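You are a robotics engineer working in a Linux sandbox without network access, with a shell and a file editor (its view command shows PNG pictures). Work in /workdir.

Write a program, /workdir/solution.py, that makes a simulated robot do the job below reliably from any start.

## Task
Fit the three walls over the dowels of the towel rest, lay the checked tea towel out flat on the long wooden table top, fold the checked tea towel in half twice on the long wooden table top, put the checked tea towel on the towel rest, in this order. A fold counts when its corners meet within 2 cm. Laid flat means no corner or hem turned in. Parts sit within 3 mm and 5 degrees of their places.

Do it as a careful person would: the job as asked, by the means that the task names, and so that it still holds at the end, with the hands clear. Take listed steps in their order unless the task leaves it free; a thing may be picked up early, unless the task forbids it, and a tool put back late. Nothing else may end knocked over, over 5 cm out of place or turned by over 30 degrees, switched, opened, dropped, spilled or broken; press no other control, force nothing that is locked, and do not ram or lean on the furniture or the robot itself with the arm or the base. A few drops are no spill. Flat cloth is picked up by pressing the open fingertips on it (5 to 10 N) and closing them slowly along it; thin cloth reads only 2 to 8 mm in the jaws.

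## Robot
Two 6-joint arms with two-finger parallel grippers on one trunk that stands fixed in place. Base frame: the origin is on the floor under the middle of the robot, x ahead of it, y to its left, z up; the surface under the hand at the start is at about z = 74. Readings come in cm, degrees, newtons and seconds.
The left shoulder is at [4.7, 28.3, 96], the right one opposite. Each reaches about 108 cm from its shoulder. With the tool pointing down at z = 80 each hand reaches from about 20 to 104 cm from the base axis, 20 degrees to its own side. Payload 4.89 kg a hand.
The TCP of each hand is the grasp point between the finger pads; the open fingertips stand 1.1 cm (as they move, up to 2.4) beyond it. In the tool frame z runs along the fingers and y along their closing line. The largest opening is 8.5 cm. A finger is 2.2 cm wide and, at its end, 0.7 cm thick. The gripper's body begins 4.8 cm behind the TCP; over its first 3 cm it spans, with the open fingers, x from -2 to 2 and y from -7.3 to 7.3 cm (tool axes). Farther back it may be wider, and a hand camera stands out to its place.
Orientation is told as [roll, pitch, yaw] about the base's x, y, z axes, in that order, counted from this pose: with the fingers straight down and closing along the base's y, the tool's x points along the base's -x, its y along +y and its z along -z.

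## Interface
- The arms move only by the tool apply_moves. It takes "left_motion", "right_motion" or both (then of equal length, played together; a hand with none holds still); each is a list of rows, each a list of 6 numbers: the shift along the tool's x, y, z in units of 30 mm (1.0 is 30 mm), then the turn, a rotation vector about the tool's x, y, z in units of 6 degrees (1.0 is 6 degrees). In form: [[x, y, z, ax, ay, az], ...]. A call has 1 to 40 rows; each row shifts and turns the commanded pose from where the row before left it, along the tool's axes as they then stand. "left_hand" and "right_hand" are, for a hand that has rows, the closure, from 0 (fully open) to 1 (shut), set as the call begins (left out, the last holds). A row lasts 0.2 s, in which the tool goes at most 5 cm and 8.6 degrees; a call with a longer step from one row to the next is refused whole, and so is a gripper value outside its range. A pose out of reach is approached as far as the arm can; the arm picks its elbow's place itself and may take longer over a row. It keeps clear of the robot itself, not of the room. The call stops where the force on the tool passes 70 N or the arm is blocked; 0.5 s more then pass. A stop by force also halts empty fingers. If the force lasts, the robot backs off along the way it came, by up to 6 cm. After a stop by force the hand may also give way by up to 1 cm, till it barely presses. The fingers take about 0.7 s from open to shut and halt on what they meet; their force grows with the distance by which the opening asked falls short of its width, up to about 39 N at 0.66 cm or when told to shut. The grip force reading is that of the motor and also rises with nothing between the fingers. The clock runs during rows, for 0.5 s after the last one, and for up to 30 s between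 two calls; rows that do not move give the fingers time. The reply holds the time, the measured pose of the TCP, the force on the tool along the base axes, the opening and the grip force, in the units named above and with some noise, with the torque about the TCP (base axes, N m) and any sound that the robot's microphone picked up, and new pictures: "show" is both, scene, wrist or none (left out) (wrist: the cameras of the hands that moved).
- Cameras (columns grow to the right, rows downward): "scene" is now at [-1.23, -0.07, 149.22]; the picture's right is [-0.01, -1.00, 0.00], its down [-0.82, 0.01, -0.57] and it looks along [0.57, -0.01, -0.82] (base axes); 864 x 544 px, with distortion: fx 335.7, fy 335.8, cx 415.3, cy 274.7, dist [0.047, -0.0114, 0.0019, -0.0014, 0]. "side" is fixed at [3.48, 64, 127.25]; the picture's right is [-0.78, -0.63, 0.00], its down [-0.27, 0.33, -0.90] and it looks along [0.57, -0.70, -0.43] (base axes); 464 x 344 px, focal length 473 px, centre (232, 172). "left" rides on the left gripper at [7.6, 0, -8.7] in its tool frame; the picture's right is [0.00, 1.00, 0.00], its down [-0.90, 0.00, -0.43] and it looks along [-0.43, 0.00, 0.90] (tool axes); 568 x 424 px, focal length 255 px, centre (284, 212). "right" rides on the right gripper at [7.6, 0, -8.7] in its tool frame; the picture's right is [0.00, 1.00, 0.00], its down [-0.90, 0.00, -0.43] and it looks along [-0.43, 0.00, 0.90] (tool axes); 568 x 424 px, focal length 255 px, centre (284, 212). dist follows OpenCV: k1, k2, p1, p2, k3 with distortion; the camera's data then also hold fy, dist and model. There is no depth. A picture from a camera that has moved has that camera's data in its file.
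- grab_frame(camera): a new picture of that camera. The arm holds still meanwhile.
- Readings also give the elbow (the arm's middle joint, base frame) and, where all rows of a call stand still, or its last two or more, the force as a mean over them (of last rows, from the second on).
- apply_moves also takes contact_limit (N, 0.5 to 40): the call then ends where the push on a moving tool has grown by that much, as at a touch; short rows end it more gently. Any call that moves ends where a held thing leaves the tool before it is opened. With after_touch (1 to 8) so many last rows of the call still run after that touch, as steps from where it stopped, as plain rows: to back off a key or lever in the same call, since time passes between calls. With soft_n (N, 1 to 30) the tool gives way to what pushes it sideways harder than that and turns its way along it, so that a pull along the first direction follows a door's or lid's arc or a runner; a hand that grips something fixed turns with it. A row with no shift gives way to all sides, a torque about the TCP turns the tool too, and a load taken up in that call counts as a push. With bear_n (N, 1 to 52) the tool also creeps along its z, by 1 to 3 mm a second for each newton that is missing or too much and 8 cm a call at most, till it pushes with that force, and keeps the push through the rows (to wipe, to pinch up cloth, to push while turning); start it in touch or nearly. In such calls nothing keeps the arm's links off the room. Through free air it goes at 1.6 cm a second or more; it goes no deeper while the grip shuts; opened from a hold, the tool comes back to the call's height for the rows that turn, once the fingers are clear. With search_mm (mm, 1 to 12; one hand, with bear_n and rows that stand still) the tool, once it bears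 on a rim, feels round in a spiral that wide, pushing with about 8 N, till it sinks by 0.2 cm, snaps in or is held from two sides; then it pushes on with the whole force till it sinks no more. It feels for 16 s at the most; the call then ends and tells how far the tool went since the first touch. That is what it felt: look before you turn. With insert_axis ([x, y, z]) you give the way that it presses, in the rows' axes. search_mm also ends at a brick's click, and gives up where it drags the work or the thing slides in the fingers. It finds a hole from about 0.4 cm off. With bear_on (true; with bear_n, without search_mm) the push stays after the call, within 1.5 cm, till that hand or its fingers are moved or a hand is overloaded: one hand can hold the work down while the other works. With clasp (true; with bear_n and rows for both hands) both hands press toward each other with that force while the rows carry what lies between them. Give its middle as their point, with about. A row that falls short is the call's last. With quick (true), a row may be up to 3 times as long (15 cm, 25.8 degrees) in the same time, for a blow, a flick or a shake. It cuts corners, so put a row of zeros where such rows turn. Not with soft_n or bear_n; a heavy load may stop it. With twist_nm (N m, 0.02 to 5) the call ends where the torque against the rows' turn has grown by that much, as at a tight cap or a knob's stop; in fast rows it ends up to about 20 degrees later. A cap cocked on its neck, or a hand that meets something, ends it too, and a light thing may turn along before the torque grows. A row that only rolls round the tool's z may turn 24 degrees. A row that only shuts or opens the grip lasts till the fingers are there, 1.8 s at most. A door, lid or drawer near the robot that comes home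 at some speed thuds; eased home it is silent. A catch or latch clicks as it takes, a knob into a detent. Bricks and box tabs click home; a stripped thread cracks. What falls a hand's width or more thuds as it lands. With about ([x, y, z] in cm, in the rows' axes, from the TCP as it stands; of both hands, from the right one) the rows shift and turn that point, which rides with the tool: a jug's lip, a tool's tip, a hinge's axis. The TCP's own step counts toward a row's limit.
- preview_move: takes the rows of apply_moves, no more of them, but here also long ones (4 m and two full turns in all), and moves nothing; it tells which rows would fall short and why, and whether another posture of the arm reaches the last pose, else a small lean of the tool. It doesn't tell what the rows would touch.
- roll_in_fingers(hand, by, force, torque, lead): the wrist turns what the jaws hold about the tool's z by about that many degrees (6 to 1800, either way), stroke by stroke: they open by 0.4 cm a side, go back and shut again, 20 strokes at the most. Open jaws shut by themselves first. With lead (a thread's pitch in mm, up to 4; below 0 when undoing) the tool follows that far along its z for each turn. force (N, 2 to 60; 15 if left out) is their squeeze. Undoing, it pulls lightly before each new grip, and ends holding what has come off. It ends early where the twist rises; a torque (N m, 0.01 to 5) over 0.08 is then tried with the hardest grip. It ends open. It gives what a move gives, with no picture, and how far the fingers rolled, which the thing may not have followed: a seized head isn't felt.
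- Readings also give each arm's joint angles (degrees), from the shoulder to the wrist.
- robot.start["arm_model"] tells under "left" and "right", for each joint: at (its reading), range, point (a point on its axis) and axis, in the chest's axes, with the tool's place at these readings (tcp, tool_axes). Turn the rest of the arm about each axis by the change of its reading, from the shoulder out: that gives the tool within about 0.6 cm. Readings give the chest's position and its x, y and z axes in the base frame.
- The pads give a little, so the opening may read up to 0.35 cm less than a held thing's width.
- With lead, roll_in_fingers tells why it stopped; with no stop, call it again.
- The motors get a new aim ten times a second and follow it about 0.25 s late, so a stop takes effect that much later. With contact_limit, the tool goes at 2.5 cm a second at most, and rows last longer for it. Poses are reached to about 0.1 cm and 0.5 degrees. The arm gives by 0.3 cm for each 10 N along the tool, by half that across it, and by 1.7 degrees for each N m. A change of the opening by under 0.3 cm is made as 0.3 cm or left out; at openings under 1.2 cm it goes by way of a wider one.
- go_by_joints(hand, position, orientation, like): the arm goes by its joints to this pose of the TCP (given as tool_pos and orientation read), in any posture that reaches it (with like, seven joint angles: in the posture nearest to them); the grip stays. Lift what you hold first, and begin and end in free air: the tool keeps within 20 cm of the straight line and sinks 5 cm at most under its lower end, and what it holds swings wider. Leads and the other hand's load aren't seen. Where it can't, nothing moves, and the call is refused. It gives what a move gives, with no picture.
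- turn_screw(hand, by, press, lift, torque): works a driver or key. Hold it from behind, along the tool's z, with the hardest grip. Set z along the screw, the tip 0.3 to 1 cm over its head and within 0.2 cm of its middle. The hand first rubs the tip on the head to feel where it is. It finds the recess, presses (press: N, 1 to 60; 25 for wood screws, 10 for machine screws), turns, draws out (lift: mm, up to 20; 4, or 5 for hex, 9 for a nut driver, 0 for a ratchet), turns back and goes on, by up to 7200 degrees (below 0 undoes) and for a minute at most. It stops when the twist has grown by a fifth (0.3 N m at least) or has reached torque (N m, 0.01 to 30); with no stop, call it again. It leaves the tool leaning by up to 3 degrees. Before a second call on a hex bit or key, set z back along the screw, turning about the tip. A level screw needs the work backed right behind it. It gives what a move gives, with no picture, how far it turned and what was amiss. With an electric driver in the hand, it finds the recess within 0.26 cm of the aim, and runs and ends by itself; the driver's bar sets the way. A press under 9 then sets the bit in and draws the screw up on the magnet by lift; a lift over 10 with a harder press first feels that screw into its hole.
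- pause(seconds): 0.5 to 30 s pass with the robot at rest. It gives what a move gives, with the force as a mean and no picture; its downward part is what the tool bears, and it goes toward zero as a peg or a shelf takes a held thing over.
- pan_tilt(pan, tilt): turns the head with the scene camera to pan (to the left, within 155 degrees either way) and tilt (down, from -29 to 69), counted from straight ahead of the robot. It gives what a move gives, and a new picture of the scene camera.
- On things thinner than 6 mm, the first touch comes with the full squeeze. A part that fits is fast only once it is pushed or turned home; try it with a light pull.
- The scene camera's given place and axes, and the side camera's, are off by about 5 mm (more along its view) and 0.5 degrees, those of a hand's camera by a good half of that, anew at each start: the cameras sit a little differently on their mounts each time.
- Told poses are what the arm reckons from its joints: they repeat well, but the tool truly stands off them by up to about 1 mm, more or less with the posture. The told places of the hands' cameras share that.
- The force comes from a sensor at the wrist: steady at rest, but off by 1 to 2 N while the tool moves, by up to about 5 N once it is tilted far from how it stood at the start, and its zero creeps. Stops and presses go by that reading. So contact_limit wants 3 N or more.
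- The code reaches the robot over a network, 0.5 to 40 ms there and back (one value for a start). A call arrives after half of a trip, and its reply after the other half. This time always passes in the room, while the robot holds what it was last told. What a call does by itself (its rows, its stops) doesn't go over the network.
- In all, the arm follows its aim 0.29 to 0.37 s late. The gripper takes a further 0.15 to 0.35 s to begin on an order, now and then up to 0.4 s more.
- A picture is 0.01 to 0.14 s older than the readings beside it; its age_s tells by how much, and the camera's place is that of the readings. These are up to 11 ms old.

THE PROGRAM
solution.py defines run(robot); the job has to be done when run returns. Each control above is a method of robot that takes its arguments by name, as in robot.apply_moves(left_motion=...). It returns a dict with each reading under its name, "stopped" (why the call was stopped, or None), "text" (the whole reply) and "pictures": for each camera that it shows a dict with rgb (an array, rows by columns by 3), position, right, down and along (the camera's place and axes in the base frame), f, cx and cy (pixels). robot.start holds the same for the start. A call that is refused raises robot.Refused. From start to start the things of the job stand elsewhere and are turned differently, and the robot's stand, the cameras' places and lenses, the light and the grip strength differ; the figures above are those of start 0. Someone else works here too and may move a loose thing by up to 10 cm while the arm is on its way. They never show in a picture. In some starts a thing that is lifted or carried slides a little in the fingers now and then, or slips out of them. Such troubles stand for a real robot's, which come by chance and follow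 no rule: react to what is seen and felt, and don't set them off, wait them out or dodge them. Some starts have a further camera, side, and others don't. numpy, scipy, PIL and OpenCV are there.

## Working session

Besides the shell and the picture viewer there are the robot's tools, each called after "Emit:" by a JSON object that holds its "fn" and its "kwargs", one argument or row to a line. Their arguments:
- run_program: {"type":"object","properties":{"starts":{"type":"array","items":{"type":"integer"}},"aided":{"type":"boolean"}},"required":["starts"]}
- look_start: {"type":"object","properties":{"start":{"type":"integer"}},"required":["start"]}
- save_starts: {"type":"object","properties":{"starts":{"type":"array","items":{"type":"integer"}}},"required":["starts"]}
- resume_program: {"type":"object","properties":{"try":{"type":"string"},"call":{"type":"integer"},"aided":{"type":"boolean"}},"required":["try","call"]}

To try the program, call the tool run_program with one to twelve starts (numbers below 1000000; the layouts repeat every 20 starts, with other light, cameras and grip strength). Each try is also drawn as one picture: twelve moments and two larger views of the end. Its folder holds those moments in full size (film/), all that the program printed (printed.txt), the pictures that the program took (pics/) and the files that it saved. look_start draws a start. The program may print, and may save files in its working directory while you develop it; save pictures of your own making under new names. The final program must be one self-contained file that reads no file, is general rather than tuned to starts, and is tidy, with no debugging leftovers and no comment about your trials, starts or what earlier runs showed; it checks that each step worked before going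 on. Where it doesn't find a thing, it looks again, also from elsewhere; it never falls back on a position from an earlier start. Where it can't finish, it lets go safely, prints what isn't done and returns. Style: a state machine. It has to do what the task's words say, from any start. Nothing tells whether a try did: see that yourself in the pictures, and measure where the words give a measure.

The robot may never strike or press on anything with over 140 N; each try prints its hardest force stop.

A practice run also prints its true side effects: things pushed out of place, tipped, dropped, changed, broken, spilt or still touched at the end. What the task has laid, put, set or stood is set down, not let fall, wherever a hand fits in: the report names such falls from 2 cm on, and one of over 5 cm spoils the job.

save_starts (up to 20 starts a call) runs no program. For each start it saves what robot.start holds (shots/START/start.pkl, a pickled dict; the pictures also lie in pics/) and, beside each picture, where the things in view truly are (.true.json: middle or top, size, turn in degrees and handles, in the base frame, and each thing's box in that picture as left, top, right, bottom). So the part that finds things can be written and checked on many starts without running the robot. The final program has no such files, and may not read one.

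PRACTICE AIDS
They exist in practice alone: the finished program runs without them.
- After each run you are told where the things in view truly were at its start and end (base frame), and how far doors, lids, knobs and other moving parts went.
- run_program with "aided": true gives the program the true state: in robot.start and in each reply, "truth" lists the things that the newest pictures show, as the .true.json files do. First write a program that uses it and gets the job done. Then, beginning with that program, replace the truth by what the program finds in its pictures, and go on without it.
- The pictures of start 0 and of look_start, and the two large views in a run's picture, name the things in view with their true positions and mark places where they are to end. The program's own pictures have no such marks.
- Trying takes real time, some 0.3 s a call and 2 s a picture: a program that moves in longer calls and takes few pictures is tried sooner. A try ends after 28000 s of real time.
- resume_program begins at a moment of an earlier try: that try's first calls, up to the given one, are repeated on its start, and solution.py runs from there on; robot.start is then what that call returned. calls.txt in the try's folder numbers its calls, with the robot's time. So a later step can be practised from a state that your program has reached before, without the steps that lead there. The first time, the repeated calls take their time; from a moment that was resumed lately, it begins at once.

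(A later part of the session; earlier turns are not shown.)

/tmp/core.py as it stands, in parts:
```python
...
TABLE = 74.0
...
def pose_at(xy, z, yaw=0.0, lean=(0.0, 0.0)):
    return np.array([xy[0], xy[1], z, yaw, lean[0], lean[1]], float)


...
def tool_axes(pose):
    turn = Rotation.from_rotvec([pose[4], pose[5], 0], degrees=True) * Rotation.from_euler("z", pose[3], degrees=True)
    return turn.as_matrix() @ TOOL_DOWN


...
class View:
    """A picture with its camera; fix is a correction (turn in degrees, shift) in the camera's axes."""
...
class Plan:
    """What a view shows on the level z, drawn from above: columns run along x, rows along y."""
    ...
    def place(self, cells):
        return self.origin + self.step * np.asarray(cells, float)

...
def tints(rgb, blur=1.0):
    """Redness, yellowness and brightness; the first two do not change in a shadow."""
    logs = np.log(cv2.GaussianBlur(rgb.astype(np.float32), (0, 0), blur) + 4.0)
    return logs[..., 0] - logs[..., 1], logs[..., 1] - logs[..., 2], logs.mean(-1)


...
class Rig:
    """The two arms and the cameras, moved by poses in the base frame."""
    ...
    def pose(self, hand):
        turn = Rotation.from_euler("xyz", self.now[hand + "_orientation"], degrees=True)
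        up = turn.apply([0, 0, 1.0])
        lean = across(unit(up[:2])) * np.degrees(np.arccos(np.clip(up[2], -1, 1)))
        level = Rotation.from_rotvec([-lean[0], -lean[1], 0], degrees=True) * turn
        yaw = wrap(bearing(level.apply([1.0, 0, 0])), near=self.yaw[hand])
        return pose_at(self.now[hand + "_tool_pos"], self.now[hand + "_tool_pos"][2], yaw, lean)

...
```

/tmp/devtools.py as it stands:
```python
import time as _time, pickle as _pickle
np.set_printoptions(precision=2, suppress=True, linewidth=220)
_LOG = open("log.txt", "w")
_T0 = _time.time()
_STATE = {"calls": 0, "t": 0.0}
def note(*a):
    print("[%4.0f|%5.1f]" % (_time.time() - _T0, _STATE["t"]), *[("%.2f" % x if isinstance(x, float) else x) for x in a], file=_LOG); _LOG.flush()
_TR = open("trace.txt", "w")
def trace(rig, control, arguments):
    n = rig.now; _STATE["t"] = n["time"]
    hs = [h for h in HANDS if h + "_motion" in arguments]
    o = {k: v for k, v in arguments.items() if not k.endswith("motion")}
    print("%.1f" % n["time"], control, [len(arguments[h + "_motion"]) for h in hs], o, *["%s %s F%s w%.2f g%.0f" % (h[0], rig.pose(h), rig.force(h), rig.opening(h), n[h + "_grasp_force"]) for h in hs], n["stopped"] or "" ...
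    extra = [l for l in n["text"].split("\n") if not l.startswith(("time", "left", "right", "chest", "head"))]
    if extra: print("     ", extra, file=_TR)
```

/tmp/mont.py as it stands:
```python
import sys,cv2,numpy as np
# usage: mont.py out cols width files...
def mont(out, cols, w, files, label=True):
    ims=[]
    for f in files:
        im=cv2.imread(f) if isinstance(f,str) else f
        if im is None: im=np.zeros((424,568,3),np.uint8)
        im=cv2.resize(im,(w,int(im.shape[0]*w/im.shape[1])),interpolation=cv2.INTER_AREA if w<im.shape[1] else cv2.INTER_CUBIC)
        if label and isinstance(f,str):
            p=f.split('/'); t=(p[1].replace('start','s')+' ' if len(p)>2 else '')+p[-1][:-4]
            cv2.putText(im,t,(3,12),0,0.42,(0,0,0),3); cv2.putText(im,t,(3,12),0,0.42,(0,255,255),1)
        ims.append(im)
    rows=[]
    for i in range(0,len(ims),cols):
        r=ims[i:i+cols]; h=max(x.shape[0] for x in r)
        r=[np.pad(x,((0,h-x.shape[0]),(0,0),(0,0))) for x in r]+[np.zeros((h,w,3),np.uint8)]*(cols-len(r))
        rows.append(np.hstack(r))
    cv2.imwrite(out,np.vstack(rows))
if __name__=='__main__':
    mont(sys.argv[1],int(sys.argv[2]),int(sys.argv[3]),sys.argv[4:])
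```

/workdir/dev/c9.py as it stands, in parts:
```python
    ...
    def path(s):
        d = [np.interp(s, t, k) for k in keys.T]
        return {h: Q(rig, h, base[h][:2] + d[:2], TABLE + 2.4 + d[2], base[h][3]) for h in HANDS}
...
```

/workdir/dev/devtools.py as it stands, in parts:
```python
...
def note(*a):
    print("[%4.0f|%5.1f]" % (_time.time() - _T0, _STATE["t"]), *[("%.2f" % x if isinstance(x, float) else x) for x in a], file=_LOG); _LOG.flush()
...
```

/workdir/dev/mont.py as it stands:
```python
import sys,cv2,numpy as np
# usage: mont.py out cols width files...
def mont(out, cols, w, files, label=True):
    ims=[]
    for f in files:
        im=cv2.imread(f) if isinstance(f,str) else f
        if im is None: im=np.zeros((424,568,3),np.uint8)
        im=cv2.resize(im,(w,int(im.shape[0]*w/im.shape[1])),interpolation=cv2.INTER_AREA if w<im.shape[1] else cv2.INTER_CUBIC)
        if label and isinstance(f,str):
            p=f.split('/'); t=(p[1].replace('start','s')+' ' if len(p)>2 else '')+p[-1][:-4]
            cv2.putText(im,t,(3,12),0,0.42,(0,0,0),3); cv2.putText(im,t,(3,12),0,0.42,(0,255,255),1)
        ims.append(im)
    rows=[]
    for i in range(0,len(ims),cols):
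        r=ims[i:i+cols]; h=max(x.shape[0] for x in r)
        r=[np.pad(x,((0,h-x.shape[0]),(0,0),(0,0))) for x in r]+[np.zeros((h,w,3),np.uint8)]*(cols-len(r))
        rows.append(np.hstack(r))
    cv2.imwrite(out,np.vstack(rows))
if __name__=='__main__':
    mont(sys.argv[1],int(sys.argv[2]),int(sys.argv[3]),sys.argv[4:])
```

View /workdir/v/a.png

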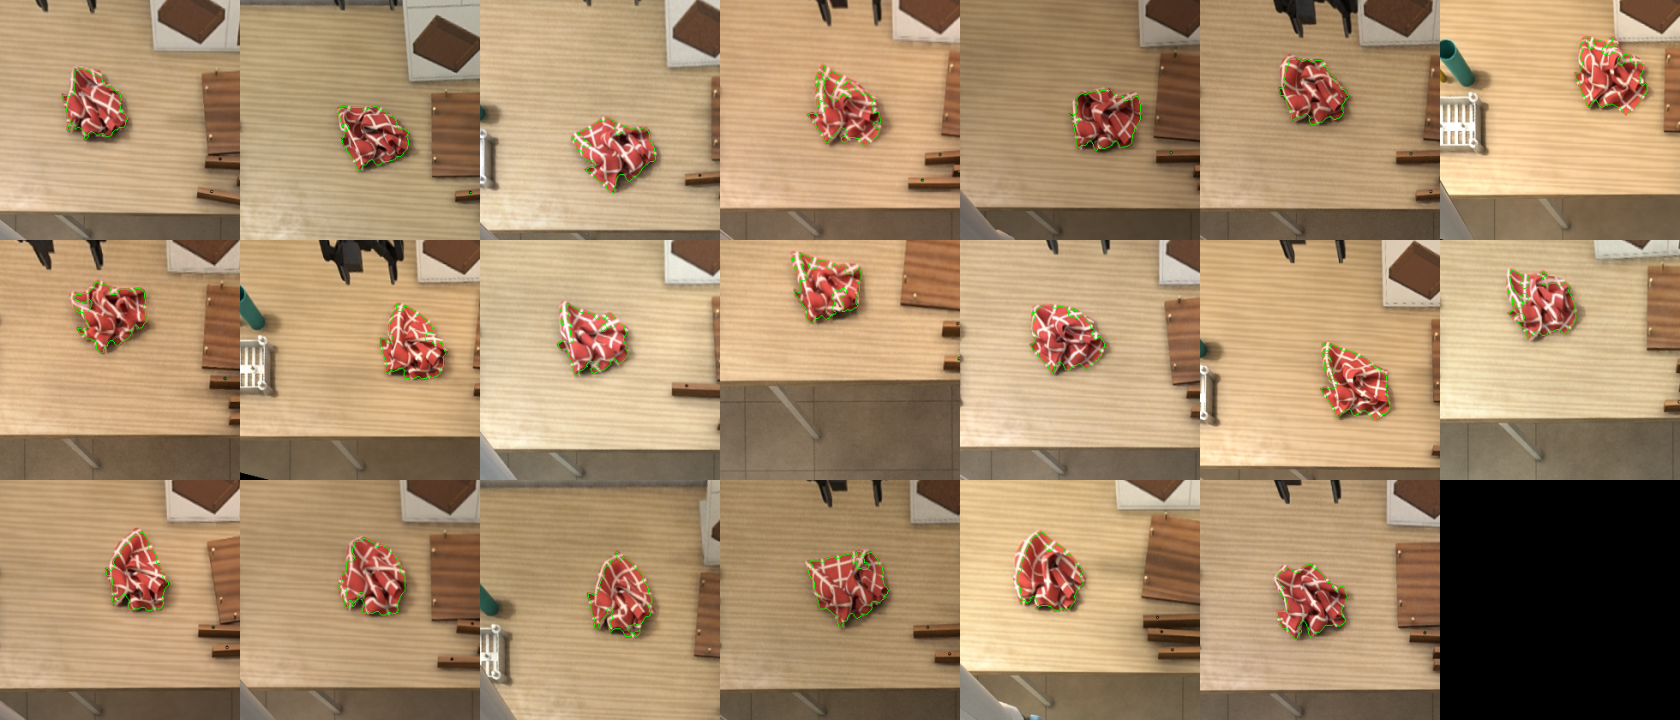

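```bash
cd /workdir; cat runs/010_start0/log.txt | cut -c1-170; cat runs/010_start3/log.txt | cut -c1-170| tail -12; cat runs/010_start9/log.txt | cut -c1-170 | tail -8;  python3 - <<'E'
import glob,sys,cv2
sys.path.insert(0,'/workdir/dev')
from mont import mont
f=[]
for s in (0,3,9):
    g=[x for x in sorted(glob.glob(f'runs/010_start{s}/pics/*.png')) if '000_' not in x]
    f+=[cv2.imread(x)[90:360,130:490] if 'scene' in x else x for x in g][:16]
mont('v/a.png',8,240,f)
E
```

```text
[   0|  0.0] edge 30.00 ym 29.25 xm 50.00
[  45| 15.5] pinched ['left'] dt 5.90 [(0.24, 13.8)] [(0.24, 13.8)]
[  93| 27.0] drag [[51.1, 49.0, 78.8], [58.7, 26.5, 74.1], [47.5, 21.3, 75.1], [52.5, 41.7, 74.7]] 0.36 79.10
[  95| 27.0]    take [[51.1, 49.0, 78.8], [58.7, 26.5, 74.1], [47.5, 21.3, 75.1], [52.5, 41.7, 74.7]] 0.36 79.10
[ 114| 35.4] pinched ['left'] dt 1.60 [(0.0, 25.9)] [(0.0, 26.7)]
[ 117| 36.9]    take [[51.1, 48.9, 78.8], [60.0, 26.9, 74.1], [47.9, 20.6, 74.1], [52.7, 41.6, 74.6]] 0.36 79.00
[ 134| 43.1] pinched ['left'] dt 1.90 [(0.2, 39.3)] [(0.2, 39.2)]
[ 170| 52.8]    take [[52.0, 15.5, 74.1], [54.1, 50.6, 74.1], [50.0, 52.9, 98.6], [50.8, 34.2, 74.1]] 0.31 99.60
[ 214| 67.0] pinched ['right'] dt 5.90 [(0.29, 5.3)] [(0.29, 4.9)]
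[ 231| 72.5] stretched 49.75 [ 0.1 -2.   0.7] [ 0.6  2.4 -0.7] 0.15 0.29 stopped in row 8 (left hand): the force on the tool changed by as much
[ 233| 72.5] diag [[35.4, 0.8, 102.1], [37.1, 38.0, 82.4], [36.0, 55.7, 103.6], [36.3, 18.4, 86.0]] 0.13 105.40
[ 246| 75.8] diag laid [[63.3, 2.5, 81.1], [45.3, 39.2, 74.1], [64.0, 54.3, 82.7], [50.3, 18.2, 74.8]] 0.45 83.80
[ 261| 79.9]    take [[63.4, 2.7, 81.0], [46.0, 39.0, 74.1], [72.4, 50.7, 74.1], [49.8, 17.5, 74.8]] 0.56 83.90
[ 293| 91.8] pinched ['left'] dt 5.90 [(0.09, 0.1)] [(0.09, 0.2)]
[ 298| 93.3]    take [[63.5, 2.7, 81.0], [44.8, 38.9, 74.1], [70.6, 51.4, 74.1], [49.8, 17.5, 74.8]] 0.57 83.90
[ 324|103.5] pinched ['left'] dt 5.90 [(0.24, 13.7)] [(0.24, 13.4)]
[ 346|109.3] stretched 39.69 [ 0.5 -2.2  0.5] [ 0.5  2.8 -0.1] 0.24 0.29 stopped in row 7 (left hand): the force on the tool changed by as much
[ 348|109.3] edge [[33.0, 7.5, 109.0], [35.9, 50.8, 110.6], [35.5, 48.4, 84.1], [39.0, 6.9, 89.6]] 0.16 111.20
[ 368|114.0] laid [[66.7, 7.8, 74.4], [69.3, 49.7, 75.8], [45.4, 50.4, 74.8], [47.5, 9.0, 74.7]] 0.73 76.70
[ 381|120.1] flat [[64.4, 7.8, 74.1], [64.7, 48.2, 74.3], [45.7, 50.5, 74.7], [47.4, 8.8, 74.7]] 0.75 76.50
[ 163| 54.8] pinched ['right'] dt 1.70 [(0.23, 33.6)] [(0.23, 32.9)]
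[ 187| 60.9] stretched 51.58 [-0.5 -2.3  0.1] [ 0.   2.9 -0.8] 0.23 0.23 stopped in row 10 (right hand): the force on the tool changed by as mu
[ 188| 60.9] diag [[36.0, -3.4, 105.2], [36.2, 32.0, 83.9], [34.2, 52.3, 104.6], [34.5, 15.0, 85.5]] 0.12 106.30
[ 202| 64.2] diag laid [[64.1, -2.0, 84.3], [47.2, 32.6, 74.1], [62.8, 51.5, 83.3], [48.6, 14.3, 74.5]] 0.41 85.20
[ 216| 68.4]    take [[64.1, -2.0, 84.3], [48.3, 32.1, 74.1], [63.7, 45.5, 75.0], [47.6, 13.3, 74.5]] 0.48 85.20
[ 239| 77.9] pinched ['left'] dt 2.50 [(0.0, 26.5)] [(0.0, 26.2)]
[ 243| 79.4]    take [[64.1, -2.0, 84.3], [47.1, 32.1, 74.1], [62.5, 45.6, 75.0], [47.0, 13.1, 74.5]] 0.48 85.20
[ 262| 87.4] pinched ['left'] dt 2.10 [(1.08, 31.4)] [(1.08, 31.6)]
[ 282| 93.9] stretched 41.52 [-0.9 -2.7  0.5] [-0.5  2.8 -0.6] 1.15 0.23 stopped in row 9 (right hand): the force on the tool changed by as muc
[ 284| 93.9] edge [[36.1, 1.7, 111.4], [36.5, 44.9, 109.5], [37.9, 44.1, 84.6], [32.6, 27.7, 100.4]] 0.13 112.60
[ 302| 98.7] laid [[68.6, 3.2, 75.8], [68.2, 43.3, 74.4], [42.6, 43.3, 74.1], [57.2, 26.8, 76.9]] 0.40 77.30
[ 315|104.8] flat [[69.7, 3.1, 75.6], [66.7, 43.7, 74.8], [43.1, 43.6, 74.4], [57.2, 26.6, 76.5]] 0.42 77.20
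[ 186| 56.5] diag [[40.9, 19.5, 89.8], [34.6, 51.5, 99.8], [35.0, 31.3, 81.2], [36.1, -2.9, 104.3]] 0.18 107.00
[ 199| 59.7] diag laid [[56.3, 19.1, 74.1], [63.7, 50.2, 78.8], [45.3, 31.9, 74.1], [64.2, -1.6, 83.2]] 0.40 85.80
[ 214| 63.6]    take [[55.4, 17.7, 74.1], [69.2, 43.7, 74.1], [45.5, 31.2, 74.1], [64.2, -1.6, 83.2]] 0.52 84.20
[ 238| 72.8] pinched ['left'] dt 2.40 [(0.25, 21.7)] [(0.25, 21.6)]
[ 259| 78.6] stretched 39.38 [-0.2 -2.3 -1.1] [ 0.1  2.3 -0.2] 0.25 0.28 stopped in row 7 (right hand): the force on the tool changed by as muc
[ 260| 78.6] edge [[31.4, 3.1, 86.4], [38.5, 41.8, 84.8], [36.0, 44.5, 110.8], [36.1, 1.4, 110.3]] 0.13 111.20
[ 277| 83.2] laid [[46.1, -0.5, 75.4], [46.2, 43.5, 74.1], [69.3, 43.1, 75.7], [69.4, 2.5, 75.7]] 0.73 77.00
[ 292| 89.8] flat [[46.8, -1.1, 74.1], [46.8, 43.4, 74.1], [67.1, 42.6, 75.5], [66.0, 2.7, 76.6]] 0.80 77.50
```

View /workdir/v/a.png

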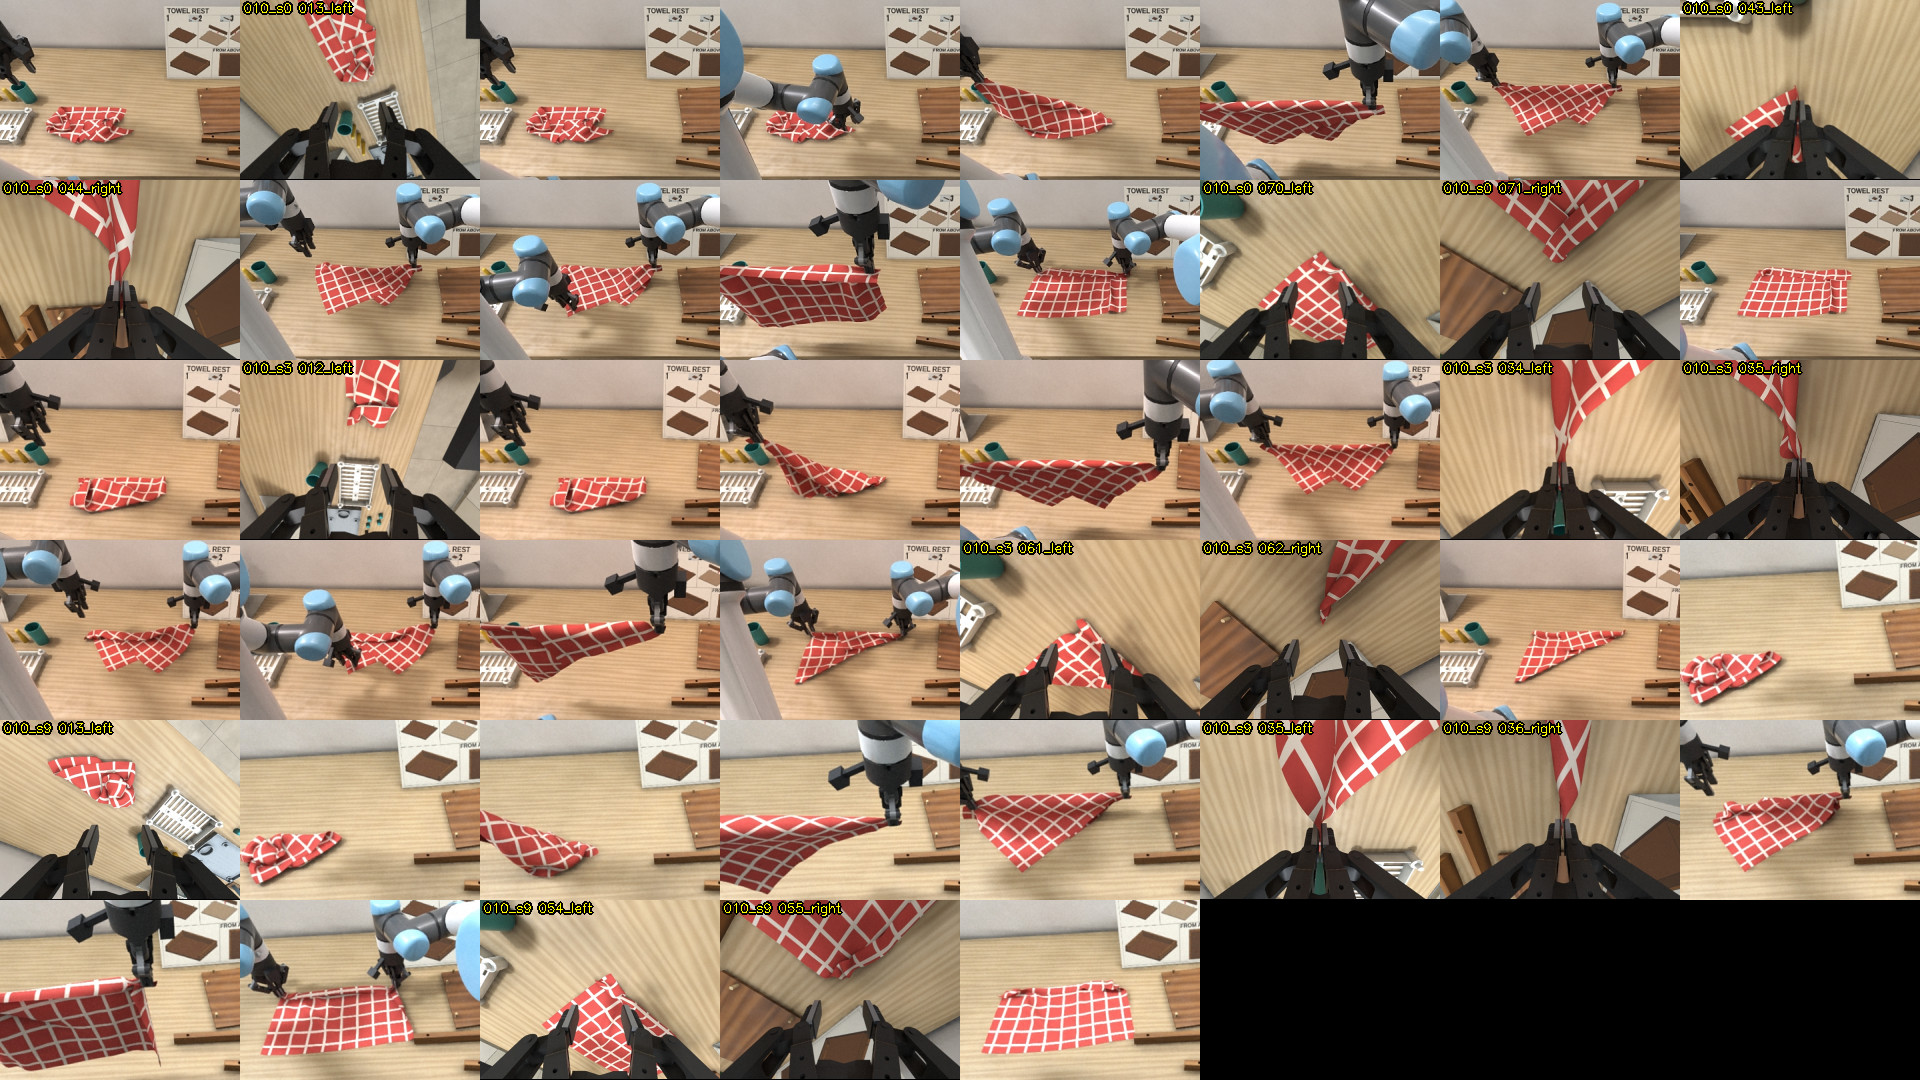

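```bash
cd /workdir; cat > dev/p1.py <<'E'
def run(robot):
    rig = Rig(robot)
    def rows(hand, poses):
        poses = [rig.pose(hand)] + poses
        axes = [tool_axes(p) for p in poses]
        return [np.r_[axes[i].T @ (poses[i + 1] - poses[i])[:3] / 3.0, Rotation.from_matrix(axes[i].T @ axes[i + 1]).as_rotvec(degrees=True) / 6.0].tolist() for i in range(len(poses) - 1)]
    for hand, ys, yaw in (("left", (10, 20, 30, 40, 50), -45), ("right", (-40, -30, -20, -10, 0), 45)):
        for y in ys:
            for z in (76.5, 90, 110):
                poses = [pose_at((50, y), 100, yaw), pose_at((44, y), z, yaw)] + [pose_at((x, y), z, yaw) for x in range(42, 16, -2)]
                r = robot.preview_move(**{hand + "_motion": rows(hand, poses)})
                t = r["text"].split("\n")
                note(hand, y, z, [l for l in t if not l.startswith(("time", "left_", "right_", "chest", "head"))][:3])
E
cat dev/core.py dev/devtools.py dev/p1.py > solution.py
python3 - <<'E'
import json,pickle,numpy as np,cv2
exec(open('/workdir/dev/core.py').read())
def find_table_edge(view):
    plan = Plan(view, (36, 5), (60, 70), 0.25, TABLE)
    red, yellow, bright = tints(plan.rgb)
    profile = np.median(bright + yellow, axis=0)
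    return float(plan.place([np.argmax(profile[6:] - profile[:-6]) + 3, 0])[0])
for s in range(20):
    T=json.load(open(f'/workdir/shots/{s}/pics/000_scene.true.json'))['things']
    st=pickle.load(open(f'/workdir/shots/{s}/start.pkl','rb'))
    g=lambda n,k='centre':[t for t in T if t['name']==n and k in t]
    top=g('long wooden table top','top')[0]; r=g('towel rest')[0]; l=g('towel rest leaflet')[0]
    print(s, top['top'][0]-34, round(find_table_edge(View(st['pictures']['scene'])),1), 'leaflet', round(l['centre'][0]-top['top'][0]+34,1), l['centre'][1], 'rel rest', round(l['centre'][1]-r['centre'][1],1), l['size'], l['yaw'])
E
```

```text
0 30.0 28.1 leaflet 56.9 -10.6 rel rest 9.9 [42.0, 19.3, 26.5] -89.0
1 20.0 19.4 leaflet 56.7 -14.4 rel rest 1.8 [42.0, 19.3, 26.5] -87.0
2 25.0 23.4 leaflet 56.9 -19.2 rel rest 8.0 [42.0, 19.3, 26.5] -88.0
3 30.0 29.9 leaflet 56.4 -16.8 rel rest 9.3 [42.0, 19.3, 26.5] -93.0
4 30.0 29.6 leaflet 56.1 -18.6 rel rest 0.0 [42.0, 19.3, 26.5] -87.0
5 30.0 29.4 leaflet 56.3 -12.0 rel rest 14.4 [42.0, 19.3, 26.5] -88.0
6 35.0 7.6 leaflet 53.5 -17.5 rel rest 9.2 [42.0, 19.3, 26.5] -90.0
7 35.0 33.4 leaflet 56.1 -15.2 rel rest 5.4 [42.0, 19.3, 26.5] -91.0
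8 35.0 9.6 leaflet 54.7 -16.8 rel rest 12.3 [42.0, 19.3, 26.5] -89.0
9 30.0 29.4 leaflet 56.6 -19.4 rel rest 9.0 [42.0, 19.3, 26.5] -90.0Traceback (most recent call last):
  File "<stdin>", line 12, in <module>
IndexError: list index out of range
```

Emit:
{"fn": "run_program", "kwargs": {
  "starts": [0],
  "aided": true
}}

```text
start 0: the program ran to its end; ended at 0 s after 30 calls; force stops 0; side effects: none; picture: runs/030_start0/film.png
truly, at the start (base frame, cm): towel rest middle [59.5, -20.5, 75.5], turned -85.0 degrees; long wall middle [42.9, -20.7, 75.8], turned -92.0 degrees; short wall middle [38.6, -25.6, 75.8], turned -88.0 degrees; short wall middle [32.8, -13.7, 75.8], turned -99.0 degrees; checked tea towel middle [58.2, 27.0, 76.5], its own corners [[62.2, 36.5, 76.3], [50.5, 26.9, 75.8], [50.6, 21.5, 77.7], [67.2, 25.4, 74.1]], 21% lying open; long wooden table top top [64.0, 10.0, 74.0], turned 90.0 degrees; towel rest top [58.6, -20.6, 75.2], turned -85.0 degrees; sponge box middle [64.0, -55.5, 75.8], turned -90.0 degrees; descaler box middle [54.5, -48.0, 75.4], turned 0.0 degrees; scourer box middle [51.5, -56.5, 75.9], turned 0.0 degrees; towel rest leaflet middle [86.9, -10.6, 87.3], turned -89.0 degrees; glove box middle [41.0, -48.0, 75.3], turned 0.0 degrees; dish soap box middle [39.0, -56.5, 75.5], turned 0.0 degrees; brown carton left top flap middle [57.0, -73.0, 74.9], turned to 0.0 degrees (shut 90.0, open 0.0)
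truly, at the end (base frame, cm): towel rest middle [59.5, -20.5, 75.5], turned -85.0 degrees; long wall middle [42.9, -20.7, 75.8], turned -92.0 degrees; short wall middle [38.6, -25.6, 75.8], turned -88.0 degrees; short wall middle [32.8, -13.7, 75.8], turned -99.0 degrees; checked tea towel middle [58.2, 27.0, 76.5], its own corners [[62.2, 36.5, 76.3], [50.5, 26.9, 75.8], [50.6, 21.5, 77.7], [67.2, 25.4, 74.1]], 21% lying open; long wooden table top top [64.0, 10.0, 74.0], turned 90.0 degrees; towel rest top [58.6, -20.6, 75.2], turned -85.0 degrees; sponge box middle [64.0, -55.5, 75.8], turned -90.0 degrees; descaler box middle [54.5, -48.0, 75.4], turned 0.0 degrees; scourer box middle [51.5, -56.5, 75.9], turned 0.0 degrees; towel rest leaflet middle [86.9, -10.6, 87.3], turned -89.0 degrees; glove box middle [41.0, -48.0, 75.3], turned 0.0 degrees; dish soap box middle [39.0, -56.5, 75.5], turned 0.0 degrees; brown carton left top flap middle [57.0, -73.0, 74.9], turned to 0.0 degrees (shut 90.0, open 0.0)
truly, parts that move: brown carton left top flap turns from 90 (shut) to 0 (open) degrees: 0 at the start, 0 to 0 on the way, 0 at the end
```

```bash
cd /workdir; cut -c14-330 $(ls -d runs/* | tail -1)/log.txt
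```

```text
left 10 76.50 ["left hand would fall short: row 14, 15 (row 14: the arm would meet the robot's body; short by 2.1 cm and 0.0 degrees; no clear posture reaches the last pose from here)"]
left 10 90 ['every row is in reach']
left 10 110 ['every row is in reach']
left 20 76.50 ["left hand would fall short: row 13, 14, 15 (row 13: the arm would meet the robot's body; short by 0.4 cm and 0.0 degrees; no clear posture reaches the last pose from here)"]
left 20 90 ['every row is in reach']
left 20 110 ['every row is in reach']
left 30 76.50 ["left hand would fall short: row 9, 10, 11, 12, 13, 14, 15 (row 9: the arm would meet the robot's body; short by 0.6 cm and 0.0 degrees; no clear posture reaches the last pose from here)"]
left 30 90 ["left hand would fall short: row 14, 15 (row 14: the arm would meet the robot's body; short by 1.7 cm and 0.0 degrees; no clear posture reaches the last pose from here; it does with the tool turned by [11.0, 11.0, 0.0] degrees about the base axes)"]
left 30 110 ['every row is in reach']
left 40 76.50 ["left hand would fall short: row 8, 9, 10, 11, 12, 13, 14, 15 (row 8: the arm would meet the robot's body; short by 1.4 cm and 0.0 degrees; no clear posture reaches the last pose from here)"]
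left 40 90 ["left hand would fall short: row 11, 12, 13, 14, 15 (row 11: the arm would meet the robot's body; short by 1.1 cm and 0.0 degrees; no clear posture reaches the last pose from here)"]
left 40 110 ["left hand would fall short: row 12, 13, 14, 15 (row 12: the arm would meet the robot's body; short by 1.3 cm and 0.0 degrees; no clear posture reaches the last pose from here; it does with the tool turned by [11.0, 11.0, 0.0] degrees about the base axes)"]
left 50 76.50 ["left hand would fall short: row 9, 10, 11, 12, 13, 14, 15 (row 9: the arm would meet the robot's body; short by 2.2 cm and 0.0 degrees; no clear posture reaches the last pose from here)"]
left 50 90 ["left hand would fall short: row 12, 13, 14, 15 (row 12: the arm would meet the robot's body; short by 1.5 cm and 0.0 degrees; no clear posture reaches the last pose from here; it does with the tool turned by [-21.0, 21.0, 0.0] degrees about the base axes)"]
left 50 110 ['every row is in reach']
right -40 76.50 ["right hand would fall short: row 8, 9, 10, 11, 12, 13, 14, 15 (row 8: the arm would meet the robot's body; short by 1.4 cm and 0.0 degrees; no clear posture reaches the last pose from here)"]
right -40 90 ["right hand would fall short: row 11, 12, 13, 14, 15 (row 11: the arm would meet the robot's body; short by 1.1 cm and 0.0 degrees; no clear posture reaches the last pose from here)"]
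right -40 110 ["right hand would fall short: row 12, 13, 14, 15 (row 12: the arm would meet the robot's body; short by 1.1 cm and 0.0 degrees; no clear posture reaches the last pose from here; it does with the tool turned by [-15.0, 0.0, 0.0] degrees about the base axes)"]
right -30 76.50 ["right hand would fall short: row 9, 10, 11, 12, 13, 14, 15 (row 9: the arm would meet the robot's body; short by 0.6 cm and 0.0 degrees; no clear posture reaches the last pose from here)"]
right -30 90 ["right hand would fall short: row 14, 15 (row 14: the arm would meet the robot's body; short by 1.7 cm and 0.0 degrees; no clear posture reaches the last pose from here; it does with the tool turned by [-15.0, 0.0, 0.0] degrees about the base axes)"]
right -30 110 ['every row is in reach']
right -20 76.50 ["right hand would fall short: row 14, 15 (row 14: the arm would meet the robot's body; short by 2.2 cm and 0.0 degrees; no clear posture reaches the last pose from here)"]
right -20 90 ['every row is in reach']
right -20 110 ['every row is in reach']
right -10 76.50 ["right hand would fall short: row 14, 15 (row 14: the arm would meet the robot's body; short by 2.0 cm and 0.0 degrees; no clear posture reaches the last pose from here)"]
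right -10 90 ['every row is in reach']
right -10 110 ['every row is in reach']
right 0 76.50 ["right hand would fall short: row 14, 15 (row 14: the arm would meet the robot's body; short by 2.0 cm and 0.0 degrees; no clear posture reaches the last pose from here)"]
right 0 90 ['every row is in reach']
right 0 110 ['every row is in reach']
```

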